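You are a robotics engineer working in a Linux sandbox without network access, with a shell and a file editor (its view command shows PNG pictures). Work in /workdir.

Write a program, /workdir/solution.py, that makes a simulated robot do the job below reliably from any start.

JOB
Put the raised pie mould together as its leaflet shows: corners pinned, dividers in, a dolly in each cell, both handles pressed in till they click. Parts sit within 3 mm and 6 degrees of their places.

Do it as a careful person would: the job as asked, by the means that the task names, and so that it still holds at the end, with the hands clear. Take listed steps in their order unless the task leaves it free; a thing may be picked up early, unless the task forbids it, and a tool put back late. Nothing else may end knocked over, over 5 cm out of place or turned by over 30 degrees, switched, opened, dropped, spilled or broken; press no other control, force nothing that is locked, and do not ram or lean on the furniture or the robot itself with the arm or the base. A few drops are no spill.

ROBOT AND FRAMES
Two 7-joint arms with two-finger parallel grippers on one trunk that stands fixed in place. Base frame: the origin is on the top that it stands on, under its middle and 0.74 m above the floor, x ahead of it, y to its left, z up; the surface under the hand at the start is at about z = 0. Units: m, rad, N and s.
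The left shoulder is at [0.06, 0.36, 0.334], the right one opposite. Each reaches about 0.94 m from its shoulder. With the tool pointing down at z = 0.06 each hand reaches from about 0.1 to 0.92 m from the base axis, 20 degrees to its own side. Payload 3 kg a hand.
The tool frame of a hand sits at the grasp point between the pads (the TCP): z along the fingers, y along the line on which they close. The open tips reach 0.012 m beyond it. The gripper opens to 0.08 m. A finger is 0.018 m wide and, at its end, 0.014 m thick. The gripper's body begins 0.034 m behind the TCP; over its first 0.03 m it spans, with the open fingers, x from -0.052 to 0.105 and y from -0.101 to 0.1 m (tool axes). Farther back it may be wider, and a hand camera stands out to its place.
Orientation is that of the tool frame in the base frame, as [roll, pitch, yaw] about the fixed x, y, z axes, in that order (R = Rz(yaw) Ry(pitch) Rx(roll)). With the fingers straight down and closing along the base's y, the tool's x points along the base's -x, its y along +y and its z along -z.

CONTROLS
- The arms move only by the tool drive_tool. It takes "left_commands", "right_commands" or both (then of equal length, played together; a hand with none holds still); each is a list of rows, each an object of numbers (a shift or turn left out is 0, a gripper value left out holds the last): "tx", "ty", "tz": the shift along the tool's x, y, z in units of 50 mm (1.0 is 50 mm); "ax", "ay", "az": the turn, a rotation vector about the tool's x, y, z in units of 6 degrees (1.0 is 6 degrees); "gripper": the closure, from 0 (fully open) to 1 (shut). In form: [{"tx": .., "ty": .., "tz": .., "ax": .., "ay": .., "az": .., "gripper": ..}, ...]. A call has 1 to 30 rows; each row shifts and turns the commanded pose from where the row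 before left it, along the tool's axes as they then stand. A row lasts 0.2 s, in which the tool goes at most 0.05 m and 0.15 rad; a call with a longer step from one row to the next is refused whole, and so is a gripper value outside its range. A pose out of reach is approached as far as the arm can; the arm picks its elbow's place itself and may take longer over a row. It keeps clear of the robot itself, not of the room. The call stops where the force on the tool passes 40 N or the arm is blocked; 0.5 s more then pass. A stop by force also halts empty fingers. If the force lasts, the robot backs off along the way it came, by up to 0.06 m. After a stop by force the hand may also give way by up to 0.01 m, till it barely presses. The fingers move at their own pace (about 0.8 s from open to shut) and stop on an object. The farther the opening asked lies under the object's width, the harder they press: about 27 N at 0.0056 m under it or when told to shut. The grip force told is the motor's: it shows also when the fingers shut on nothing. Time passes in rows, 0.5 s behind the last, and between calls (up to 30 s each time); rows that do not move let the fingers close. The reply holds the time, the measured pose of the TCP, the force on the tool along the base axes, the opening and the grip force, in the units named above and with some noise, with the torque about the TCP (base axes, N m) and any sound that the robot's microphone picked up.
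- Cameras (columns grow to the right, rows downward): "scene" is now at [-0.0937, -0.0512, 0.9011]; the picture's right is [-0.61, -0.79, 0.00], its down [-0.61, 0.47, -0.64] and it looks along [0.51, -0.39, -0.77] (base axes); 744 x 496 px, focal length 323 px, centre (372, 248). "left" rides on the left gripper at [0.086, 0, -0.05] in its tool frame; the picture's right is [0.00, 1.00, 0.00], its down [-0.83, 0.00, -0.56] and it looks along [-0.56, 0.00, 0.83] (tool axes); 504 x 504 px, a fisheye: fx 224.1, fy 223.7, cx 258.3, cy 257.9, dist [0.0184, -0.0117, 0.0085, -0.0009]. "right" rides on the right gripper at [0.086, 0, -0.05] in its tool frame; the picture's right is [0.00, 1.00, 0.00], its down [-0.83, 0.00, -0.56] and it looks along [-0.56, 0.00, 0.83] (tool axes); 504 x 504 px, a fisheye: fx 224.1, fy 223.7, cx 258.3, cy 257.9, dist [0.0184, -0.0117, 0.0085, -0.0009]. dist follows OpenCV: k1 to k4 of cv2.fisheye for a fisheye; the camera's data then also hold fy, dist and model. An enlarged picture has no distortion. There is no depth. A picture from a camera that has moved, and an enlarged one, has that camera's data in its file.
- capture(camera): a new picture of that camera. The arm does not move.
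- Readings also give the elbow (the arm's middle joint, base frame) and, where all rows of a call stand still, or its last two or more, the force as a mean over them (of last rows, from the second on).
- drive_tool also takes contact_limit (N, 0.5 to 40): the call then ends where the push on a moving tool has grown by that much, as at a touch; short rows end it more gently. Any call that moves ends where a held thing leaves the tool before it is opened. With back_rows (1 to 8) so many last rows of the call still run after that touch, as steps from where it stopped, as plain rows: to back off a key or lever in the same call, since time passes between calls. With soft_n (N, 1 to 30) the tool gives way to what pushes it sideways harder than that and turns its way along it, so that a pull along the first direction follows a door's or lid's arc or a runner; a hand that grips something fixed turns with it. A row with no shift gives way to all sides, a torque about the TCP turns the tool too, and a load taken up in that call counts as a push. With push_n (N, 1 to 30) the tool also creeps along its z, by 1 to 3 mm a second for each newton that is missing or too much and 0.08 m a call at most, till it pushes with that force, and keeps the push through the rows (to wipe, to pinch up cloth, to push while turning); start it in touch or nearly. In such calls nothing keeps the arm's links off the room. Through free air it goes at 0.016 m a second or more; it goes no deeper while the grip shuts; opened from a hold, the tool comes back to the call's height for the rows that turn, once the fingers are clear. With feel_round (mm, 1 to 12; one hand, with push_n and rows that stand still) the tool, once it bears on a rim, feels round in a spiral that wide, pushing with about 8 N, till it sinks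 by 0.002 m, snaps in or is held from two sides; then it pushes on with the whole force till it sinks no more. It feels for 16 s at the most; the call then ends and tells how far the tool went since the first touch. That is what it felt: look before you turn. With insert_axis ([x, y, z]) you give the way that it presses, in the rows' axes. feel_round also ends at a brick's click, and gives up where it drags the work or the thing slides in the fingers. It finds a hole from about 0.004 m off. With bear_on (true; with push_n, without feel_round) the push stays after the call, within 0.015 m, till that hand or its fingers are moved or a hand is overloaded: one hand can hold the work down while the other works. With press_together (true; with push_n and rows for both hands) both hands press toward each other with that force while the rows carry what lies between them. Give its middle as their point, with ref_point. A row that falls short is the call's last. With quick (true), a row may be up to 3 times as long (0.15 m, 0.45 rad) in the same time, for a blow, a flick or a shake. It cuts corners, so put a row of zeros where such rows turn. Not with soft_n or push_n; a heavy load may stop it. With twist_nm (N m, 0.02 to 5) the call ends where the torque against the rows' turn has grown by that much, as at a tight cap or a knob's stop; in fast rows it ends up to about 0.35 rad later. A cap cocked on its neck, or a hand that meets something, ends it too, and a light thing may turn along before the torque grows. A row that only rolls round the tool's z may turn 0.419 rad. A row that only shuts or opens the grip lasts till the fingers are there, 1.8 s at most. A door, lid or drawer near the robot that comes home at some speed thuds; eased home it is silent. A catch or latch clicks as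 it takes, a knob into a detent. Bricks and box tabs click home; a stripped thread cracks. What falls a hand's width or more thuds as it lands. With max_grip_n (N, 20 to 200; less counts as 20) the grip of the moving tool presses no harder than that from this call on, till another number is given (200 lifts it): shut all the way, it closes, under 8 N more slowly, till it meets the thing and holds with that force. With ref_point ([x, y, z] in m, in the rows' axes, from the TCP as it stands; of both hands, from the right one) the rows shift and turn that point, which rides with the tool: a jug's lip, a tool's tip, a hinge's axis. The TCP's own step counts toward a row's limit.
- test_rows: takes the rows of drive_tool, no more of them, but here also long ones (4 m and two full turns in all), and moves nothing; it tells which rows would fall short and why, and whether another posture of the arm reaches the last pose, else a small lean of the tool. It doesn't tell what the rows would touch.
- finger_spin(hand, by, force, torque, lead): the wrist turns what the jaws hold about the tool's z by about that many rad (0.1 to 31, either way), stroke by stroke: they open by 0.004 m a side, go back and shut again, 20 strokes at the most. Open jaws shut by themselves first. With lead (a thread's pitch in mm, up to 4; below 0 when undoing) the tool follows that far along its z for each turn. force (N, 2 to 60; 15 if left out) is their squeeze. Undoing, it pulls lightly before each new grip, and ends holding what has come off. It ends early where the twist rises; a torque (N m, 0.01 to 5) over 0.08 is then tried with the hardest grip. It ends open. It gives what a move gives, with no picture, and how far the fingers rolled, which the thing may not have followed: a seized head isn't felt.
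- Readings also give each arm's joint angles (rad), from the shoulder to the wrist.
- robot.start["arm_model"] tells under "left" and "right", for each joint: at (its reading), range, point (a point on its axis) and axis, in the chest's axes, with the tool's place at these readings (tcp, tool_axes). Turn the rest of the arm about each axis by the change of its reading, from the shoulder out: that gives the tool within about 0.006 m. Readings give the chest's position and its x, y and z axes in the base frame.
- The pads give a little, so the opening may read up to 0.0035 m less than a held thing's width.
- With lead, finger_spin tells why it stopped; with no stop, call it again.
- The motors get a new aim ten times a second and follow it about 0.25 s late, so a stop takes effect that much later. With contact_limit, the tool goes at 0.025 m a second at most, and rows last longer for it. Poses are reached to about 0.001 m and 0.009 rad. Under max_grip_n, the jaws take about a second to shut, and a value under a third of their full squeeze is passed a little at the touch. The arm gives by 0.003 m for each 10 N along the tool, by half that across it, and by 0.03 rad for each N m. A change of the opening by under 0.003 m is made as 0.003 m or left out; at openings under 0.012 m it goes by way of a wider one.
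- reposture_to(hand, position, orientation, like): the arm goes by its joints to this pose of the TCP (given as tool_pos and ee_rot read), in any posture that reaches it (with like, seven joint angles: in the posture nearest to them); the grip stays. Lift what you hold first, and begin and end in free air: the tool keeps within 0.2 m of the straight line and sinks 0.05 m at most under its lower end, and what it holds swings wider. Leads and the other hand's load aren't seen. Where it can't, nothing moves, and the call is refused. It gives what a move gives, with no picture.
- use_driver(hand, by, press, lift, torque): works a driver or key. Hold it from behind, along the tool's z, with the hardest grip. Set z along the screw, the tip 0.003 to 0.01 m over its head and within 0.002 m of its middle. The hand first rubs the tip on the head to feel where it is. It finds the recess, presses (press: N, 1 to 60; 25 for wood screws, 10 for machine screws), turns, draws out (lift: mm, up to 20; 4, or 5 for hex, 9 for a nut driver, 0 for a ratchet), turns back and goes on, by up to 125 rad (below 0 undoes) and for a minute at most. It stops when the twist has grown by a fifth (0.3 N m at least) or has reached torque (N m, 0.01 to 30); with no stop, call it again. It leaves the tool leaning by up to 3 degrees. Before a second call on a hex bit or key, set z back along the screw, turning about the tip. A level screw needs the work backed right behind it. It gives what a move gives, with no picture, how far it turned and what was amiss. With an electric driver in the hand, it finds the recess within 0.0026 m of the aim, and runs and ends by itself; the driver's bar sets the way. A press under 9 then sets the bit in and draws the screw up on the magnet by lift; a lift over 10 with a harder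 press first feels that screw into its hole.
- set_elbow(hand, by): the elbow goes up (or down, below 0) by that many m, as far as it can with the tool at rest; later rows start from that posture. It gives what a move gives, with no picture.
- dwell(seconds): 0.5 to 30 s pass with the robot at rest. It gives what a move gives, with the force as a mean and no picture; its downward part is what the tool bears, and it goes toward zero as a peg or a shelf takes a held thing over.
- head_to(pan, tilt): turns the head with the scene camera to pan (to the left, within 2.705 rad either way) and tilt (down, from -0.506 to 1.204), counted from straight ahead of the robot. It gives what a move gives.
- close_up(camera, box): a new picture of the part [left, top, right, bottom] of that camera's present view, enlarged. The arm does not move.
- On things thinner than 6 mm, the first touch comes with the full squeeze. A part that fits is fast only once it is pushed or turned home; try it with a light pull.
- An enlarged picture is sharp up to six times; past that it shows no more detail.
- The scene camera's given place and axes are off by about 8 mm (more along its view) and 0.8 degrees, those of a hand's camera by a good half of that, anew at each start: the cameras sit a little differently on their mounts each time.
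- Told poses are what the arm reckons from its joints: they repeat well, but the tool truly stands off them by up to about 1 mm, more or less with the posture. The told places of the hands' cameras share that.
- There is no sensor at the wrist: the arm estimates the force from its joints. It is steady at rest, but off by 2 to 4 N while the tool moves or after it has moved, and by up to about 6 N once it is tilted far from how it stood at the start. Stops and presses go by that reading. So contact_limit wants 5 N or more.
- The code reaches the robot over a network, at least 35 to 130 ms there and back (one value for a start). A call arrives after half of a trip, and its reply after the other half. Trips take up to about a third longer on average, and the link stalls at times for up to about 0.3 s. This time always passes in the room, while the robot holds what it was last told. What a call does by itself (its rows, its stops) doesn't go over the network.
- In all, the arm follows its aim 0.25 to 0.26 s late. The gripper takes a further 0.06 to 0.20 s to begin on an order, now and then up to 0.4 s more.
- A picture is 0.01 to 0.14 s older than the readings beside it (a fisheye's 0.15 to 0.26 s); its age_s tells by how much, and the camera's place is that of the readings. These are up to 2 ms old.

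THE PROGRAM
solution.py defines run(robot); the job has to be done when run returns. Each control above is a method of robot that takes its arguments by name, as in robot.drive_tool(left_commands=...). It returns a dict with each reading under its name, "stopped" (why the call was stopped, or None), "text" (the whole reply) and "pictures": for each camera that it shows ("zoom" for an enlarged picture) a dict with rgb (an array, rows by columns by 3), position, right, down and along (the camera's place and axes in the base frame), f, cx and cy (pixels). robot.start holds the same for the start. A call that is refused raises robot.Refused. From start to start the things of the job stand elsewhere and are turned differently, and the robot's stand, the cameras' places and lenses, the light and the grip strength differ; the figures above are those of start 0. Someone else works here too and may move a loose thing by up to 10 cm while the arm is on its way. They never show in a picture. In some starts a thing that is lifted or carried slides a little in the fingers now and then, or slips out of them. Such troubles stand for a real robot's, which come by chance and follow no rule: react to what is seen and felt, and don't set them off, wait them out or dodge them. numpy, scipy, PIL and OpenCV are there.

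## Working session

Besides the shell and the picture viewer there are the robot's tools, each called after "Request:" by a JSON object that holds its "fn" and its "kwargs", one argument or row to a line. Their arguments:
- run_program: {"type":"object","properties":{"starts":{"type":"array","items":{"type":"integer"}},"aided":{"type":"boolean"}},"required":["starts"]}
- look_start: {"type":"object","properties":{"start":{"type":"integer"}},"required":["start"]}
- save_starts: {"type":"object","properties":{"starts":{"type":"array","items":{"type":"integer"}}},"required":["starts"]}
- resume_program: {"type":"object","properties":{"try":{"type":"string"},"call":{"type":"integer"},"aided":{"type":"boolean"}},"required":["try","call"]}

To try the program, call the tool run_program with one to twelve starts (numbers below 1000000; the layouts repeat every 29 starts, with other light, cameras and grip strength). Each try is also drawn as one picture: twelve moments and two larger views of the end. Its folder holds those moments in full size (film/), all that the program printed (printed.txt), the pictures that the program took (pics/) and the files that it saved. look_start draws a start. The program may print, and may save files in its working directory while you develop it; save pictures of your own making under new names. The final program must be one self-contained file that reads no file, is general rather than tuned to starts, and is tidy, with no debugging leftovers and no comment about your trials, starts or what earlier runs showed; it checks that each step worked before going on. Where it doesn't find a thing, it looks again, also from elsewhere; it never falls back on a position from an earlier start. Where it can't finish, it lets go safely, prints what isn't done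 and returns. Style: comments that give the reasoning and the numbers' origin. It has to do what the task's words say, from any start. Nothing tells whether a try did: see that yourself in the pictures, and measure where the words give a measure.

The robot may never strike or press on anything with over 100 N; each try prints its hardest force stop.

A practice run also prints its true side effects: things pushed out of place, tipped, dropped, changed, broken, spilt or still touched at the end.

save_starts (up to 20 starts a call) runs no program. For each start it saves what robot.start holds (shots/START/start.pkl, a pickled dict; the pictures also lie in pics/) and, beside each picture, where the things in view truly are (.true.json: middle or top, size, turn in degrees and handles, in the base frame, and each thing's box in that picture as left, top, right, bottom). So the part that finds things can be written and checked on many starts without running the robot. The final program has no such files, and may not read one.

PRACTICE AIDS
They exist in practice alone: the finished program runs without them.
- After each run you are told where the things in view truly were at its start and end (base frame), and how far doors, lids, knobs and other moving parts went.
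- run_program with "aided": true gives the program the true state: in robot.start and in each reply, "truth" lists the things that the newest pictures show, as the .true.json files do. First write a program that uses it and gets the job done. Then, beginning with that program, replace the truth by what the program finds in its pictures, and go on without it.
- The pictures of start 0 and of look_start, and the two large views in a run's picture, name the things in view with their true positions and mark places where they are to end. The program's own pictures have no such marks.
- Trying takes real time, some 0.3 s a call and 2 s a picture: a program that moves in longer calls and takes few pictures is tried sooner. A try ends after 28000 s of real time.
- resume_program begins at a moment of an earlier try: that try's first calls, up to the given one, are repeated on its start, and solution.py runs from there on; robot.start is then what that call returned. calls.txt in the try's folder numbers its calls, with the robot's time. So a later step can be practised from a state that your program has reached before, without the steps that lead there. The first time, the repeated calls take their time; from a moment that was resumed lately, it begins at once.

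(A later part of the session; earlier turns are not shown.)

```bash
cd /workdir && cat src/e_stray.py src/f_arm.py
```

```text
# ----------------------------------------------------------------------- fallen parts

SIDES = unit(RNG.normal(size=(400, 3)))  # directions from which a part may be seen


@functools.cache
def outlines(shape):
    """For each of the SIDES: 40 points on the edges seen from it, their directions, their length."""
    rows = []
    for side in SIDES:
        eye = shape.middle() + 0.25 * side
        points = shape.edges_from(eye)
        length = np.cumsum(~shape.hides(eye, points, -0.1 * MM) * norm(np.cross(shape.along, side)))
        pick = np.searchsorted(length, np.linspace(0, length[-1], 42)[1:-1])
        rows.append((points[pick] - shape.middle(), shape.along[pick], length[-1]))
    return [np.array(column, np.float32) for column in zip(*rows)]


def strange_edges(scene, view, limbs, pixel):
    """The edges in a picture that no known thing explains: twice their heading, complex.

    pixel is the size of one on the table, limbs are the middles of the arm's balls.
    """
    rows, columns = np.gradient(cv2.GaussianBlur(view.log, (0, 0), 0.8), axis=(0, 1))
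    doubled = ((rows - 1j * columns) ** 2).mean(2)
    strength = abs(doubled)
    crest = strength / (cv2.dilate(strength, np.ones((5, 5))) + 1e-12)
    known, to_camera = np.zeros(strength.shape, np.uint8), inv(view.camera)

    def blank(P):
        uv = view.pixels(P[P[:, 2] > 0.01]).clip(-9999, 9999).astype(np.int32)
        if len(uv):
            cv2.fillConvexPoly(known, cv2.convexHull(uv), 1)

    for thing in scene.present():
        T = to_camera @ thing.pose
        if thing.shape is LEAFLET:  # its print is full of edges
            for x in np.arange(-0.21, 0.2, 0.03):
                strip = np.array(list(itertools.product((x, x + 0.03), (0, 0.327), [0])))
                blank(apply(T @ pose(turn=(LEAFLET_SLOPE, 0, 0)), strip))
        for uv in seen_edges(view, thing.shape, T, scene.screens(view, thing))[1]:
            cv2.circle(known, np.rint(uv).astype(int), max(round(1.5 * MM / pixel), 2), 1, -1)
    for middle, radius in zip(limbs[BALL_FRAME < 2], BALL_RADIUS):
        blank(apply(to_camera, middle + radius * SIDES))
    for shape, T in view.hand[:2]:
        blank(apply(T, shape.corners()))
    return doubled / (strength + 0.025 ** 2) * crest * (1 - known)


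class Hunt:
    """Searches pictures for a part in any pose: many guesses, of which the best breed."""

    def __init__(self, scene, part, views, limbs, pixel):
        self.scene, self.part, self.views, self.pixel = scene, part, views, pixel
        self.edges = [strange_edges(scene, view, limbs, pixel) for view in views]

    def score(self, turns, middles, blur):
        """Length of the drawn edges that lie along strange ones, less a share for the rest."""
        points, along, length = outlines(self.part.shape)
        total, width = np.zeros(len(turns)), blur / self.pixel
        for view, edges in zip(self.views, self.edges):
            field = gaussian_filter(edges, width) * width  # about 1 on a lone edge
            field = np.pad(field / np.maximum(abs(field), 1), 1)
            R = (view.camera[:3, :3].T @ turns).astype(np.float32)
            P = apply(inv(view.camera), middles).astype(np.float32)[:, None]
            side = ((-P @ R)[:, 0] @ SIDES.T.astype(np.float32)).argmax(1)
            P = points[side] @ R.swapaxes(1, 2) + P
            uv = view.pixels(P)
            run = (view.pixels(P + MM * along[side] @ R.swapaxes(1, 2)) - uv) @ [1, 1j] + 1e-9
            u, v = np.rint(uv + 1).clip(0, np.array(field.shape[::-1]) - 1).astype(int).T
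            match = (field[v, u].T * run.conj() / run).real.mean(1)
            total += (match - 0.1) * length[side] / length.max()
        return total / len(self.views)

    def guesses(self, spots, count):
        """Poses at the spots: lying on any side on what is there, or leaning on something."""
        shape = self.part.shape
        half = np.ptp(shape.corners(), axis=0) / 2
        axis = RNG.choice(3, count, p=half ** -2 / (half ** -2).sum())  # broad sides down, mostly
        angles = np.array([(0, PI / 2, 0), (PI / 2, 0, 0), (0, 0, 0)])[axis]
        turns = Rotation.from_euler("xyz", np.c_[PI * RNG.integers(2, size=count), np.zeros(count),
                                                 RNG.uniform(-PI, PI, count)])
        leaning = RNG.random(count) < 0.3
        tilts = Rotation.from_rotvec(RNG.normal(0, 0.4, (count, 3)) * leaning[:, None])
        turns = (tilts * turns * Rotation.from_rotvec(angles)).as_matrix()
        middles = spots[RNG.integers(len(spots), size=count)]
        middles[:, 2] += abs(turns[:, 2]) @ half
        return turns, middles

    def best(self, low, high, count, spacing):
        """The likeliest poses between two corners on the table, at least `spacing` apart."""
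        spots = np.c_[RNG.uniform(low, high, (20000, 2)), np.zeros(20000)]
        spots[:, 2] = self.scene.ground(spots)
        busy, size = 0, norm(np.ptp(self.part.shape.corners(), axis=0))
        for view, edges in zip(self.views, self.edges):  # only where there are strange edges
            uv = view.pixels(apply(inv(view.camera), spots + (0, 0, 0.01)))
            crowd = cv2.GaussianBlur(abs(edges), (0, 0), size / 4 / self.pixel)
            busy = busy + np.sqrt(map_coordinates(crowd, uv.T[::-1], order=0))
        spots = spots[np.argsort(-busy)[:3000]]
        turns, middles = self.guesses(spots, count)
        for blur in np.array([4, 4, 3, 3, 2, 2, 1.5, 1, 1]) * MM:
            blur = max(blur, self.pixel)
            pieces = np.array_split(np.arange(len(turns)), len(turns) // 13000 + 1)
            score = np.concatenate([self.score(turns[i], middles[i], blur) for i in pieces])
            kept = self.distinct(turns, middles, score, 1.5 * blur, 200)
            parents = np.tile(kept, 40)
            shake = RNG.normal(size=(len(parents), 6)) * RNG.uniform(0, blur, (len(parents), 1))
            shake[:len(kept)] = 0
            turns = Rotation.from_rotvec(shake[:, 3:] * (6, 6, 2) / size).as_matrix() @ turns[parents]
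            middles, score = middles[parents] + shake[:, :3], score[kept]
        poses = np.tile(np.eye(4), (len(score), 1, 1))
        poses[:, :3, :3], poses[:, :3, 3] = turns[:len(score)], middles[:len(score)]
        kept = self.distinct(turns, middles, score, spacing, 8)
        note('   hunt', self.part.name, score[kept].round(2), middles[kept[0]])
        return list(poses[kept] @ pose(-self.part.shape.middle()))

    def distinct(self, turns, middles, score, spacing, count):
        """The best guesses, leaving out those that fill nearly the same box as a better one."""
        order = np.argsort(-score)[:3000]
        half = np.ptp(self.part.shape.corners(), axis=0) / 2
        if not self.part.kind.turns:
            half[:2] = 0
        kept = []
        while len(order) and len(kept) < count:
            kept.append(order[0])
            sines = np.sqrt(abs(1 - (turns[order] * turns[order[0]]).sum(1) ** 2))
            reversed_ = turns[order, :, 2] @ turns[order[0], :, 2] < 0
            away = norm(middles[order] - middles[order[0]])
            away += np.minimum((sines * half).max(1) / 2 + reversed_, 0.01)
            order = order[away > spacing]
        return np.array(kept)

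# ------------------------------------------------------------------- arm's geometry
# The right arm of robot.start["arm_model"], as Denavit-Hartenberg rows (a, d, sin alpha).

FOOT = flat(0.06, -0.36, 0.001)
ROWS = ((0, 0.333, 0), (0, 0, -1), (0, 0.316, 1), (0.0825, 0, 1),
        (-0.0825, 0.384, -1), (0, 0, 1), (0.088, 0, 1))
TOOL = flat(z=0.207)
SIGN, ZERO = np.array([1, 1, 1, -1, 1, -1, 1]), np.array([0, 0, 0, 0, 0, PI, PI])
LOW = np.array([-2.862, -1.727, -2.862, 0.105, -2.862, -0.575, -3.647])
HIGH = np.array([2.862, 1.727, 2.862, 3.036, 2.862, 3.124, 2.076])
JOINT_ROOM = 0.03
REST = np.array([0, -0.5, 0, 1.85, 0, 1.8, 0])  # hand 0.6 m up, above the other arm's work

# Its outline as chains of balls: (joint frame, radius, from, to, how many), in mm.
LIMBS = ((0, 75, (-80, 35, 30), (-80, -35, 30), 2), (0, 76, (0, 0, 20), (0, 0, 50), 2),
         (0, 64, (0, 0, 90), (0, 0, 120), 2),
         (1, 60, (0, 0, -180), (0, 0, -150), 2), (1, 60, (0, 0, -120), (0, -80, 0), 5),
         (2, 60, (0, 0, -40), (0, 0, 40), 3), (2, 60, (0, 0, 80), (0, -120, 0), 5),
         (2, 60, (0, -170, 0), (0, -170, 0), 1), (3, 60, (0, 0, -90), (82, 55, 0), 4),
         (4, 60, (0, 0, 0), (0, 0, 0), 1), (4, 60, (0, 0, 55), (-82, 80, 0), 4),
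         (5, 58, (0, 0, -260), (0, 35, -180), 3), (5, 42, (0, 75, -140), (0, 90, -50), 4),
         (5, 55, (0, 75, 0), (0, 10, 0), 3), (6, 52, (44, 0, 0), (44, 0, 0), 1),
         (7, 50, (0, 0, -20), (0, 0, 85), 4))
BALL_FRAME = np.concatenate([[frame] * n for frame, _, _, _, n in LIMBS])
BALL_RADIUS = np.concatenate([[radius] * n for _, radius, _, _, n in LIMBS]) * MM
BALL_MIDDLE = np.concatenate([np.linspace(a, b, n) for _, _, a, b, n in LIMBS]) * MM


def link(i, angle):
    a, d, sin_alpha = ROWS[i]
    c, s = np.cos(angle), np.sin(angle)
    T = np.tile(flat(z=d), np.shape(angle) + (1, 1))
    T[..., 0, 0], T[..., 0, 1], T[..., 1, 0], T[..., 1, 1] = c, -s, s, c
    return pose((a, 0, 0), (sin_alpha * PI / 2, 0, 0)) @ T


def joint_room(q):
    return np.minimum(q - LOW, HIGH - q).min(-1)


class Linkage:
    """Kinematics of one arm; the left one is the mirror image of the right."""

    def __init__(self, name):
        self.name = name
        self.side = np.array([1, 1 if name == "right" else -1, 1])
        self.mirror = np.outer([*self.side, 1], [*self.side, 1])
        self.shunned = []  # postures in which the arm did not do as it was told

    def chain(self, q):
        """Frames of the foot, the seven joints and the tool, for one posture or many."""
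        angle = np.asarray(q) * SIGN + ZERO
        frames = [np.tile(FOOT, angle.shape[:-1] + (1, 1))]
        for i in range(7):
            frames.append(frames[-1] @ link(i, angle[..., i]))
        return np.stack(frames + [frames[-1] @ TOOL], -3) * self.mirror

    def balls(self, frames):
        at = frames[..., BALL_FRAME, :, :]
        return (at[..., :3, :3] @ (BALL_MIDDLE * self.side)[..., None])[..., 0] + at[..., :3, 3]

    def postures(self, T, count=130):
        """Postures that put the tool at T: closed form for each of many angles of joint 7."""
        T = T * self.mirror
        t7 = np.tile(np.linspace(LOW[6], HIGH[6], count) + PI, 4)
        wrist_over, shoulder = np.repeat([0, 0, 1, 1], count), np.repeat([1, -1, 1, -1], count)
        R6 = T[:3, :3] @ link(6, t7)[:, :3, :3].swapaxes(1, 2)
        wrist = (T @ inv(TOOL))[:3, 3] - ROWS[6][0] * R6[:, :, 0]
        v = np.einsum("nij,ni->nj", R6, raised(FOOT, ROWS[0][1])[:3, 3] - wrist)
        upper, crank, fore = ROWS[2][1], ROWS[3][0], ROWS[4][1]
        l1, l2 = np.hypot(upper, crank), np.hypot(fore, crank)
        with np.errstate(invalid="ignore"):  # out of reach gives NaN, which fails the last test
            t4 = np.arccos((l1 ** 2 + l2 ** 2 - norm(v) ** 2) / (2 * l1 * l2))
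            t4 -= PI + np.arctan2(crank, upper) + np.arctan2(crank, fore)
            a = crank - crank * np.cos(t4) - upper * np.sin(t4)
            b = crank * np.sin(t4) - upper * np.cos(t4) - fore
            t5 = np.arcsin(v[:, 2] / a)
            t5 = np.where(wrist_over, PI - t5, t5)
            t6 = np.arctan2(b, a * np.cos(t5)) - np.arctan2(v[:, 1], v[:, 0])
            R3 = R6 @ (link(3, t4) @ link(4, t5) @ link(5, t6))[:, :3, :3].swapaxes(1, 2)
            t2 = shoulder * np.arccos(np.clip(R3[:, 2, 2], -1, 1))
            t1 = np.arctan2(shoulder * R3[:, 1, 2], shoulder * R3[:, 0, 2])
            t3 = np.arctan2(shoulder * R3[:, 2, 1], -shoulder * R3[:, 2, 0])
            q = (np.stack([t1, t2, t3, t4, t5, t6, t7], 1) - ZERO) * SIGN
            q = wrap(q - (LOW + HIGH) / 2) + (LOW + HIGH) / 2
            return q[joint_room(q) > JOINT_ROOM]

    def follow(self, q, T):
        """Postures after a short straight move to T by least joint motion, as drive_tool goes."""
        for _ in range(3):
            F = self.chain(q) * self.mirror
            axes, tool, goal = F[:, 1:8, :3, 2] * SIGN[:, None], F[:, 8], T * self.mirror
            J = np.concatenate([np.cross(axes, tool[:, None, :3, 3] - F[:, 1:8, :3, 3]), axes], 2)
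            turn = np.cross(tool[:, :3, :3], goal[None, :3, :3], axis=1).sum(2) / 2
            miss = np.concatenate([goal[:3, 3] - tool[:, :3, 3], turn], 1)[..., None]
            q = q + (J @ np.linalg.solve(J.swapaxes(1, 2) @ J + 1e-6 * np.eye(6), miss))[..., 0]
        return q


# ------------------------------------------------------------------------ free room

class Boxes:
    """Boxes with their middles, axes and half sizes."""

    def __init__(self, middle, axes, half):
        self.middle, self.axes, self.half = middle, axes, half

    @staticmethod
    def of(items):
        rows = [(apply(T, (low + high) / 2), T[:3, :3], (high - low) / 2)
                for shape, T in items for low, high in shape.boxes]
        return Boxes(*map(np.array, zip(*rows)))

    def to_points(self, points):
        """Distance from each point to the nearest box."""
        local = points @ np.hstack(self.axes) - (self.middle[:, None] @ self.axes).ravel()
        beyond = np.maximum(abs(local) - self.half.ravel(), 0) ** 2
        return np.sqrt((beyond[..., 0::3] + beyond[..., 1::3] + beyond[..., 2::3]).min(-1))

    def lowest(self, poses):
        """Height of the lowest corner, for each pose of these boxes."""
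        up = poses[:, 2, :3]
        reach = (abs(up @ self.axes) * self.half[:, None]).sum(2)
        return (self.middle @ up.T - reach).min(0) + poses[:, 2, 3]

    def to_boxes(self, other, poses, enough=0.04):
        """For each pose of the other boxes, a lower bound on their distance from these."""
        middle = other.middle @ poses[:, :3, :3].swapaxes(1, 2) + poses[:, None, :3, 3]
        local = middle @ np.hstack(self.axes) - (self.middle[:, None] @ self.axes).ravel()
        local = local.reshape(*middle.shape[:2], -1, 3)
        rough = norm(np.maximum(abs(local) - self.half, 0)) - norm(other.half)[:, None]
        n, i, j = np.nonzero(rough < enough)
        R = self.axes[j].swapaxes(1, 2) @ poses[n, :3, :3] @ other.axes[i]
        d, mine, theirs = local[n, i, j], self.half[j], other.half[i]
        gap_a = abs(d) - mine - (abs(R) @ theirs[..., None])[..., 0]
        gap_b = abs(d[:, None] @ R)[:, 0] - theirs - (mine[:, None] @ abs(R))[:, 0]
        out = np.full(len(poses), enough)
        np.minimum.at(out, n, np.maximum(norm(np.maximum(gap_a, 0)), norm(np.maximum(gap_b, 0))))
        return out


def hand_shapes(gap):
    fingers = [(FINGER, flat(yaw=k * PI) @ flat(y=gap / 2)) for k in (0, 1)]
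    return fingers + [(PALM, np.eye(4)), (CAMERA, np.eye(4))]


class Room:
    """How much free room an arm has among the things, with an opening and perhaps a load."""

    def __init__(self, scene, arm, gap, without=None, load=None):
        self.arm = arm
        fixed, sheet, wedge = Shape(), Shape(), Shape()
        fixed.block((-2000, 2000), (-2000, scene.side / MM - 15), (0, 2000))  # side wall
        fixed.block((scene.back / MM, 2000), (-2000, 2000), (0, 2000))        # back wall
        fixed.block((-110, 80), (-28, 28), (0, 102))                          # camera mast
        fixed.block((-120, 0), (-18, 18), (0, 1000))
        fixed.block((100, 700), (scene.left / MM, 900), (0, 50))              # the other kit
        sheet.block((-210, 210), (0, 327), (-60, 2))
        wedge.block((-210, 210), (95, 190), (0, 133))
        resting = arm.other.chain(arm.other.q)
        self.other = arm.other.balls(resting)
        large = [(fixed, np.eye(4))] + [(shape, resting[8] @ T) for shape, T in hand_shapes(0.08)]
        small = [(TABLE, np.eye(4))]
        for thing in scene.things:
            if thing.shape is LEAFLET:
                large += [(wedge, thing.pose), (sheet, thing.pose @ pose(turn=(LEAFLET_SLOPE, 0, 0)))]
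            elif without is None or without not in (thing, thing.holder):
                small.append((thing.shape, thing.pose))
        self.large, self.small = Boxes.of(large), Boxes.of(small)
        self.hand = Boxes.of(hand_shapes(gap) + ([load] if load else []))
        self.body = Boxes.of(hand_shapes(gap)[2:])

    def for_hand(self, tools):
        """Room round the hand; less is counted near the large things, which are known roughly."""
        return np.minimum(self.large.to_boxes(self.hand, tools, 0.044) - 0.004,
                          self.small.to_boxes(self.hand, tools))

    def for_arm(self, frames):
        """Room between the arm and the things, the other arm, itself and its own hand."""
        balls, r = self.arm.balls(frames), BALL_RADIUS
        trunk, moving = BALL_FRAME <= 2, BALL_FRAME > 0
        wrist, before_wrist = slice(-12, None), slice(0, -9)
        room = (self.large.to_points(balls[:, moving]) - r[moving]).min(1)
        n, k = np.nonzero((balls[..., 2] - r < 0.15) & ~trunk)
        np.minimum.at(room, n, self.small.to_points(balls[n, k]) - r[k])
        itself = norm(balls[:, wrist, None] - balls[:, None, trunk]) - r[trunk] - r[wrist, None]
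        other = cdist(balls[:, ~trunk].reshape(-1, 3), self.other) - r
        other = other.min(1).reshape(len(balls), -1) - r[~trunk]
        both = np.concatenate([balls[:, before_wrist], self.other + 0 * balls], 1)
        both = (both - frames[:, 8, None, :3, 3]) @ frames[:, 8, :3, :3]
        # The drive stops by itself where palm or camera come within 35 mm of the robot.
        hand = np.minimum(self.hand.to_points(both), self.body.to_points(both) - 0.024)
        hand = hand - np.r_[r[before_wrist], r]
        return np.min([room, itself.min((1, 2)), other.min(1), hand.min(1)], 0)
```

```bash
cd /workdir && cat src/g_plan.py src/h_robot.py
```

```text
# -------------------------------------------------------------------------- planning

ARM_ROOM = 0.014   # the balls stand for the arm to within about 6 mm
HAND_ROOM = 0.002  # straight above a measured part the hand keeps its line to 1 mm
LIFT = 0.13        # takes a part well over the tallest thing, a dolly in its cell (103 mm)

# Leans of the hand, best first.  A slight one shows the camera a part's lower end, a strong
# one reaches nearer to the arm's foot or keeps the hand off a wall.
LEANS = (0.2, 0.1, 0.0, 0.3, -0.1, 0.45, -0.2, 0.6, -0.35, 0.8, -0.5, 1.0, -0.7, 1.15, 1.3)


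def strain(room, q):
    """How unwelcome postures are: near a joint's end or near anything; inf if too near."""
    free, joints = room.for_arm(room.arm.chain(q)), joint_room(q)
    cost = (np.maximum(0.06 - free, 0) / 0.03) ** 2 + (np.maximum(0.3 - joints, 0) / 0.2) ** 2
    for posture in room.arm.shunned:
        cost += 5 * (abs(q - posture).max(1) < 0.4)
    return np.where((free > ARM_ROOM) & (joints > JOINT_ROOM), cost, np.inf)


def backed(T, by):
    """A tool pose drawn back: straight up, or as steeply as slanting pads allow."""
    up, closing = np.eye(3)[2], T[:3, 1]
    return pose(by * unit(up - closing * closing[2] * (abs(closing[2]) > 0.4))) @ T


def descents(room, T, least):
    """Postures, at least `least` above T, from which the tool goes straight down to it."""
    found = [np.zeros((0, 8))]
    free = room.for_hand(np.array([backed(T, z) for z in np.linspace(0, LIFT, 16)])).min()
    q = room.arm.postures(T) if free > HAND_ROOM else []
    cost = np.zeros(len(q))
    for z in np.linspace(0, LIFT, 5):
        if not len(q):
            break
        before, q = q, room.arm.follow(q, backed(T, z))
        # Near a singular posture the elbow swings far, or flips, in a short move of the tool.
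        swing = abs(q - before).max(1) / 0.4
        flip = 0.45 / np.hypot(np.sin(q[:, 1]), np.cos(q[:, 2]))
        cost = np.maximum(cost, strain(room, q) + swing ** 4 + flip ** 4)
        q, cost = q[cost < 9], cost[cost < 9]
        if z >= least:
            found.append(np.c_[q, cost + 10 * (LIFT - z) + (0.002 / free) ** 2])
    found = np.vstack(found)
    return found[:, :7], found[:, 7]


@functools.cache
def grips(kind):
    """(cost, tool on the part, width between the pads) of every grip, the handiest first."""
    part, body = Boxes.of([(kind.shape, np.eye(4))]), Boxes.of(hand_shapes(0)[2:])
    found = []
    for (rank, lean), hold in itertools.product(enumerate(LEANS), kind.holds):
        corner = 10.3 * np.cos(lean) + 8.9 * abs(np.sin(lean))  # of a fingertip, below the TCP
        hand = (pose((hold.shift * MM, 0, 0), (hold.slant, 0, 0))
                @ in_mm(0, 0, corner - (4 if hold.slant else 0)) @ hand_down(0, lean))
        for yaw in np.arange(0, 360, 22.5 if hold.heading is None else 180) + (hold.heading or 0):
            grip = in_mm(0, 0, hold.floor, yaw) @ hand
            if part.to_boxes(body, grip[None])[0] > 0.004:
                cost = 0.15 * (rank + hold.floor - kind.holds[0].floor)
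                cost += hold.cost + 0.1 * abs(hold.shift) + 3 * abs(hold.slant)
                found.append((cost, grip, hold.width * MM))
    return sorted(found, key=lambda row: row[0])


TAKE_PLAY, PUT_PLAY = 0.010, 0.007  # opening beyond the part's width


def fingertip(T):
    """Middle of the lower edge of the shut fingertips."""
    return min(apply(T, np.array([(-9, 0, 11.5), (9, 0, 11.5)]) * MM), key=lambda P: P[2])


def early(kind, grip):
    """How far above its place a part is let go because the fingers are in its way."""
    return max(kind.sunk + 0.0015 - fingertip(grip)[2], 0)


class Way:
    """One end of a transfer: descents of the hand round a part, worked out once each."""

    def __init__(self, scene, arm, part, play, least):
        self.rooms = {hold.width * MM: Room(scene, arm, hold.width * MM + play, without=part)
                      for hold in part.kind.holds}
        self.least, self.known = least, {}

    def __call__(self, T, width):
        key = width, *T.round(4).ravel()
            self.known[key] = descents(self.rooms[width], T, self.least)


def way_to_take(scene, arm, part):
    return Way(scene, arm, part, TAKE_PLAY, 0.05)


def way_to_put(scene, arm, part):
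    return Way(scene, arm, part, PUT_PLAY, part.kind.gates[0] + 0.02)


# grip: the tool on the part.  place: the part on its new holder (None: the table).
# over_part and over_place: postures straight above the two.
Plan = collections.namedtuple("Plan", "cost part grip width holder place over_part over_place")


def plan_transfer(scene, arm, part, holder, places):
    """The best grip and postures to take a part to one of some places, or None."""
    kind, best = part.kind, None
    taking, putting = way_to_take(scene, arm, part), way_to_put(scene, arm, part)
    held = part.holder is arm
    turns = np.linspace(0, 2 * PI, kind.turns or 16, endpoint=False)
    places = [place @ flat(yaw=turn) for place in places for turn in turns]
    for extra, grip, width in [(0, inv(part.local), part.width)] if held else grips(kind):
        if best and best.cost < extra + 0.6:
            continue
        take, take_cost = (arm.q[None], np.zeros(1)) if held else taking(part.pose @ grip, width)
        above = early(kind, grip)
        for place in places if len(take) else ():
            put, put_cost = putting(raised(pose_of(holder) @ place @ grip, above), width)
            if len(put):
                travel = abs(take - arm.q).max(1)[:, None] + 2 * abs(take[:, None] - put).max(2)
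                cost = take_cost[:, None] + 1.5 * put_cost + 0.15 * travel + extra
                i, j = np.unravel_index(cost.argmin(), cost.shape)
                if not best or cost[i, j] < best.cost:
                    best = Plan(cost[i, j], part, grip, width, holder, place, take[i], put[j])
    return best


def plan_press(scene, arm, part):
    """A posture from which the shut fingertips go straight down onto a part's top."""
    room = Room(scene, arm, 0, without=part)
    top = apply(part.pose, part.shape.bounds()[1] * [0, 0, 1])
    for lean, yaw in itertools.product(LEANS, yaw_of(part.pose) + np.arange(8) * PI / 4):
        T = hand_down(yaw, lean)
        q, cost = descents(room, pose(top - fingertip(T)) @ T, 0.05)
        if len(q):
            return q[cost.argmin()]
    raise Trouble(f"the hand has no way to press on the {part.name}")


def floor_room(scene, thing, poses):
    """Free table round a thing if it stood at each of the poses."""
    ends = Shape()
    ends.block((-2000, 2000), (-2000, scene.side / MM), (0, 50))
    ends.block((-2000, 2000), (scene.left / MM, 2000), (0, 50))
    ends.block((-2000, 0), (-2000, 2000), (0, 50))
    ends.block((0, 132), (-425, -295), (0, 50))  # the arm's foot
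    others = [(other.shape, other.pose) for other in scene.things
              if other is not thing and not other.holder]
    body = Boxes.of([(thing.shape, np.eye(4))])
    return Boxes.of(others + [(ends, np.eye(4))]).to_boxes(body, np.array(poses))


def free_spots(scene, part):
    """(holder, pose on it) where a part can be set down for a while."""
    spots = [(holder, T) for holder, slots in ((scene.rack, IN_RACK), (scene.block, IN_BLOCK))
             for kind, T in slots if kind is part.kind
             and all(apart(rider.local, T) > 0.01 for rider in scene.riders(holder))]
    if part.kind in (DOLLY, HANDLE):  # these stand on the bare table, best well off the foot
        ring = [on_table(FOOT) @ flat(yaw=yaw) @ flat(reach) for reach in (0.35, 0.3, 0.4, 0.25)
                for yaw in sorted(np.arange(-1.5, 1.5, 0.15), key=abs)]
        spots += [(None, T) for T, free in zip(ring, floor_room(scene, part, ring)) if free > 0.03]
    return spots[:12]


def plan_relay(scene, arm, part, places):
    """A transfer to a free spot from which another grip takes the part on to its place."""
    for holder, T in free_spots(scene, part):
        later, twin = scene.imagine()
        twin[part].put(pose_of(holder) @ T, None)
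        if plan_transfer(later, arm, twin[part], later.base, places):
            plan = plan_transfer(scene, arm, part, holder, [T])
            if plan:
                return plan
    return None


def excess_strain(scene, arm, part, slots, place):
    """0 if a part goes from one of the slots to a place with ease, up to 30 if not at all."""
    taking, putting, least = way_to_take(scene, arm, part), way_to_put(scene, arm, part), 30
    for extra, grip, width in grips(part.kind):
        if least <= max(extra - 3.5, 0):
            break
        cost = putting(place @ grip, width)[1].min(initial=99) + max(extra, 1.5) - 4
        if cost < least:
            direct = any(len(taking(slot @ grip, width)[1]) for slot in slots)
            least = min(least, cost + (0 if direct else 8 if part.kind is HANDLE else 20))
    return max(least, 0)


def hardship(scene, arm, T, enough=np.inf):
    """How hard the outer places still to be filled are to reach if the base stands at T."""
    later, total = scene.imagine()[0], 0
    later.base.put(T, None)
    for kind in ORDER:
        slots = [part.pose for part in later.loose(kind)]
        for part, place in zip(later.loose(kind), later.open_places(kind)):
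            if kind in (SHORT, LONG, HANDLE) and total < enough:
                total += excess_strain(later, arm, part, slots, T @ place)
            part.put(T @ place, later.base)
    return total


def tow_path(start, change):
    return [start @ flat(*change * share) for share in np.linspace(0, 1, 7)[1:]]


def plan_tow(scene, arm, part):
    """A grip on a part in the base to drag the base by, if that makes the rest easier."""
    base, best = scene.base, None
    steps = np.arange(-0.15, 0.151, 0.015)
    # A part at the base's end can only pull it lengthwise; a long wall is near its middle.
    sideways, turns = (steps, np.arange(-0.45, 0.46, 0.15)) if part.kind is LONG else ([0], [0])
    changes = np.array(list(itertools.product(steps, sideways, [0], turns)))
    ends = np.array([base.pose @ flat(*change) for change in changes])
    price = 4 + 40 * norm(changes[:, :2]) + 10 * abs(changes[:, 3])
    # A quick guess at the hardship, to pick the few moves that are worth working out.
    spots = (ends[:, None] @ np.array(HANDLE.places + LONG.places))[..., :2, 3]
    crowding = (np.maximum(0.215 - norm(spots - FOOT[:2, 3]), 0)
                + np.maximum(scene.side + 0.15 - spots[..., 1], 0)).sum(1)
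    needed = min(floor_room(scene, base, [base.pose])[0], 0.008) - 0.001
    free = np.flatnonzero(floor_room(scene, base, ends) > needed)
    least = hardship(scene, arm, base.pose)
    for i in sorted(free, key=lambda i: price[i] + 300 * crowding[i])[:25]:
        path = tow_path(base.pose, changes[i])
        if price[i] < least and floor_room(scene, base, path).min() > needed:
            cost = price[i] + hardship(scene, arm, ends[i], least - price[i])
            plan = cost < least and plan_drag(scene, arm, part, path)
            if plan:
                least, best = cost, plan
    note('tow', least, best and (inv(base.pose) @ best.place)[:2, 3], best and yaw_of(inv(base.pose) @ best.place))
    return best


def plan_drag(scene, arm, part, path):
    """The handiest grip on a part in the base with which the arm can follow the base's path."""
    taking, best = way_to_take(scene, arm, part), None
    for extra, grip, width in grips(part.kind):
        over, cost = taking(part.pose @ grip, width)
        room = Room(scene, arm, width + TAKE_PLAY, without=scene.base)
        tools = [T @ part.local @ grip for T in [scene.base.pose] + path]
        tools.append(backed(tools[-1], 0.05))
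        if len(over) and room.for_hand(np.array(tools)).min() > 0.008:
            q = over
            for T in tools:
                q = arm.follow(q, T)
                cost = np.maximum(cost, strain(room, q))
            cost = cost + extra + 0.3 * abs(over - arm.q).max(1)
            if cost.min() < (best.cost if best else np.inf):
                best = Plan(cost.min(), part, grip, width, None, path[-1], over[cost.argmin()], None)
    return best


def plan_next(scene, arm, kind):
    """The next transfer of a part of that kind: to its place, or else to a spot on the way."""
    parts = sorted(scene.loose(kind), key=lambda part: -part.pose[1, 3])  # by the wall last
    parts, places = scene.riders(arm) or parts, scene.open_places(kind)
    plans = itertools.chain(
        (plan_transfer(scene, arm, part, scene.base, [T]) for T in places for part in parts),
        (plan_relay(scene, arm, part, places) for part in parts))
    return next(filter(None, plans), None)


class Route:
    """Finds postures between which the arm can go by its joints without touching anything."""

    # Room for the arm, room for the hand, height of the hand's or the load's lowest corner.
    NEEDS = np.array([0.025, 0.02, 0.125])

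    def __init__(self, room, start, goal):
        self.room, self.ends = room, np.array([start, goal])
        self.at_ends = self.margins(self.ends) - [0.002, 0.001, 0.004]

    def margins(self, q):
        frames = self.room.arm.chain(q)
        return np.c_[self.room.for_arm(frames), self.room.for_hand(frames[:, 8]),
                     self.room.hand.lowest(frames[:, 8])]

    def reach(self, a, b, ease):
        """Share of the line from a to b that is free; near a tight end less room has to do."""
        line = np.linspace(a, b, int(norm(b - a) / 0.04) + 3)
        away = np.maximum(cdist(line, self.ends) - 0.05, 0)[..., None] * [0.03, 0.03, 0.1]
        needs = np.minimum(self.NEEDS * (1 - 0.4 * ease), (self.at_ends + away * (1 - ease)).min(1))
        for first in range(0, len(line), 24):
            piece = slice(first, first + 24)
            free = (self.margins(line[piece]) > needs[piece]).all(1)
            if not free.all():
                return max(first + free.argmin() - 1, 0) / len(line)
        return 1

    def find(self):
        """Grow a tree from each end towards random postures till they meet, then cut corners."""
        trees = [[[end]] for end in self.ends]
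        for attempt in range(1500):
            ease, side = min(attempt / 600, 0.85), attempt % 2
            aim = self.ends[1]
            if attempt:
                about = self.ends[0] + RNG.random() * (self.ends[1] - self.ends[0])
                scatter = RNG.normal(size=7) * RNG.uniform(0.1, min(0.3 + attempt / 60, 1.5))
                aim = np.clip(about + scatter, LOW + 0.12, HIGH - 0.12)
            for tree in trees[side], trees[1 - side]:
                branch = tree[norm(np.array([b[-1] for b in tree]) - aim).argmin()]
                share = self.reach(branch[-1], aim, ease)
                if share == 0:
                    break
                aim = aim if share == 1 else branch[-1] + 0.8 * share * (aim - branch[-1])
                tree.append(branch + [aim])
            if share == 1:
                note('route', attempt)
                return self.shortened(trees[0][-1] + trees[1][-1][-2::-1], ease)
        raise Trouble("the arm has no free way")

    def shortened(self, path, ease):
        """Leave out the postures that are not needed and pull the others in."""
        def free(*postures):
            return all(self.reach(a, b, ease) == 1 for a, b in zip(postures, postures[1:]))

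        out, i = path[:1], 0
        while i < len(path) - 1:
            i = next(j for j in range(len(path) - 1, i, -1) if j == i + 1 or free(path[i], path[j]))
            out.append(path[i])
        for joints, i in itertools.product([1, *np.eye(7)] * 2, range(1, len(out) - 1)):
            nearer = out[i] + 0.5 * joints * ((out[i - 1] + out[i + 1]) / 2 - out[i])
            if free(out[i - 1], nearer, out[i + 1]):
                out[i] = nearer
        return out[1:]
# ----------------------------------------------------------------------- arm's drive

def told_camera(picture):
    T = pose(picture["position"])
    u, _, v = np.linalg.svd(np.stack([picture[k] for k in ("right", "down", "along")], 1))
    T[:3, :3] = u @ v
    return T


class Arm(Linkage):
    """One arm with its gripper and its camera."""

    def __init__(self, robot, name):
        super().__init__(name)
        self.robot, self.clicks, self.stop = robot, 0, ""
        self.read(robot.start)
        self.aim = self.tool  # rows count from the pose last commanded, not from the one reached
        self.lens = View(robot.start["pictures"][name], None)
        self.told_mount = inv(self.tool) @ told_camera(self.lens.data)
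        self.mount, self.calibrated = self.told_mount, False

    @property
    def pose(self):
        """Lets the hand be the holder of a thing."""
        return self.tool

    def read(self, reply):
        position, angles, self.q, self.gap, self.force = (
            np.array(reply[f"{self.name}_{key}"], float)
            for key in ("tool_pos", "ee_rot", "joint angles", "finger_gap", "wrist_force"))
        self.tool = pose(position, Rotation.from_euler("xyz", angles).as_rotvec())
        self.clicks += bool(re.search("heard:.*(snap|click)", reply["text"]))
        note('HEARD', re.search("heard:.*", reply["text"])[0], reply['time']) if 'heard:' in reply['text'] else 0
        _state['time'] = reply['time']  #dev

    def call(self, control, aim, **arguments):
        """Make one move; True unless something stopped it."""
        reply = control(**arguments)
        self.read(reply)
        note('   stop at', (inv(aim) @ self.tool)[:3, 3] * 1000) if aim is not None and 'blocked' in (reply['stopped'] or '') else 0
        self.aim = self.tool if reply["stopped"] else aim
        self.stop = reply["stopped"] or ""
        note('FEEL', re.sub('(left|right)_.*|chest.*|head.*', '', reply['text']).replace('\n', ' '), self.force) if 'push_n' in arguments else 0
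        note('STOP', reply['stopped'][:150], self.force, self.gap) if reply['stopped'] and 'as was asked' not in reply['stopped'] else 0
        return not reply["stopped"]

    def drive(self, rows, aim, **options):
        return self.call(self.robot.drive_tool, aim, **{f"{self.name}_commands": rows}, **options)

    def line(self, *poses, step=0.02, tries=3, **options):
        """Go straight from pose to pose, by at most step metres a row; True unless stopped."""
        rows = []
        for before, T in zip((self.aim, *poses), poses):
            change = inv(before) @ T
            shift, turn = change[:3, 3], turn_of(change)
            count = min(int(max(norm(shift) / step, norm(turn) / 0.1)) + 1, 30 // len(poses))
            for i in range(count):
                row = np.r_[shift @ pose(turn=turn * i / count)[:3, :3] / 0.05, turn / np.radians(6)]
                rows.append(dict(zip(("tx", "ty", "tz", "ax", "ay", "az"), (row / count).tolist())))
        if self.drive(rows, poses[-1], **options):
            return True
        # Joints that stick in a slow move count as blocked.  Go on unless a limb is named:
        # what the hand meets is felt as a force.
        stalled = re.search(r"blocked(;| \(hand on)", self.stop) and norm(self.force) < 5
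        if stalled and "contact_limit" in options and tries > 1:
            return self.line(poses[-1], step=step, tries=tries - 1, **options)
        return False

    def feel_in(self, force):
        """Press straight down and feel round by 3 mm for an opening; True if the tool sank in."""
        before = self.tool
        stopped = not self.drive([{"tz": 0.0}] * 2, None, push_n=force, feel_round=3,
                                 insert_axis=(-self.tool[2, :3]).tolist())
        self.aim = self.tool
        if not stopped:  # only a stop makes the commanded pose known again
            self.line(raised(self.aim, -0.012), step=0.002, contact_limit=6)
        return before[2, 3] - self.tool[2, 3] > 0.002

    def open_to(self, gap):
        self.drive([{"gripper": float(np.clip(1 - gap / 0.08, 0, 1))}], self.aim)

    def go(self, q, splits=3):
        """Go to a posture by the joints; False if the arm chose another one for that pose.

        A move that swings too wide or too low for one call is halved.  So is one that the
        robot refuses, as it does where the way leads through a singular posture.
        """
        frames = self.chain(np.linspace(self.q, q, 9))
        T, way = frames[-1, 8], frames[:, 8, :3, 3]
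        swing = norm(way - np.linspace(way[0], way[-1], 9)).max()
        sag = way[[0, -1], 2].min() - way[:, 2].min()
        free = None
        if swing < 0.17 and sag < 0.035:  # the task allows 0.2 and 0.05 m
            with contextlib.suppress(self.robot.Refused):
                angles = Rotation.from_matrix(T[:3, :3]).as_euler("xyz")
                free = self.call(self.robot.reposture_to, T, hand=self.name, like=q.tolist(),
                                 position=T[:3, 3].tolist(), orientation=angles.tolist())
            note('refused', self.q, q) if free is None else 0
        if free is None and splits:
            return self.go((self.q + q) / 2, splits - 1) and self.go(q, splits - 1)
        if free is None:  # so short a piece is as good as straight
            free = self.line(T)
        if not free:
            self.shunned.append(q)
            raise Trouble("the arm was stopped on its way")
        off = norm(self.balls(self.chain(self.q)) - self.balls(frames[-1])).max()
        note('off posture', self.q - q, off) if off > .015 else 0
        return off < 0.03

    def look(self, at=None):
        """A picture of the hand camera: all of it, or enlarged round the given points."""
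        if at is None:
            picture = self.robot.capture(camera=self.name)["pictures"][self.name]
        else:
            uv = self.lens.pixels(apply(inv(self.tool @ self.mount), at))
            # The palm fills the picture from row 430 down.
            low, high = np.clip(uv.min(0) - 15, 40, 350), np.clip(uv.max(0) + 15, 120, (464, 425))
            if max(high - low) > 330:  # an enlargement that wide is coarser than the fisheye
                return self.look()
            reply = self.robot.close_up(camera=self.name, box=np.r_[low, high].round().tolist())
            picture = reply["pictures"]["zoom"]
        hand = [(shape, inv(self.mount) @ T) for shape, T in hand_shapes(self.gap)[:3]]
        view = View(picture, told_camera(picture) @ inv(self.told_mount) @ self.mount, hand)
        keep(self, view)
        return view

    def calibrate(self):
        """Find where the camera truly sits from its pictures of the hand; True if that worked."""
        views = []
        for gap in (0.08, 0.04):
            self.open_to(gap)
            views.append((self.look(), draw_hand_edges(self.gap)))
        fingers = apply(self.tool, np.array([(0, -0.03, 0.02), (0, 0.03, -0.03)]))
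        views.append((self.look(fingers), views[-1][1]))
        mount = self.told_mount
        for spread in ((5, 5, 8, 8, 8, 8), (1, 1, 2, 8, 8, 8)):  # the task's figures, in mm and mrad
            fit = Fit([(view, edges, lambda x: inv(mount @ moved(x)), []) for view, edges in views],
                      np.array(spread) * 0.001)
            mount = mount @ moved(fit.x)
            note('calibrate', (fit.x * 1000).round(1), fit.support)
        if fit.support > SURE:
            self.mount, self.calibrated = mount, True
        return self.calibrated
```

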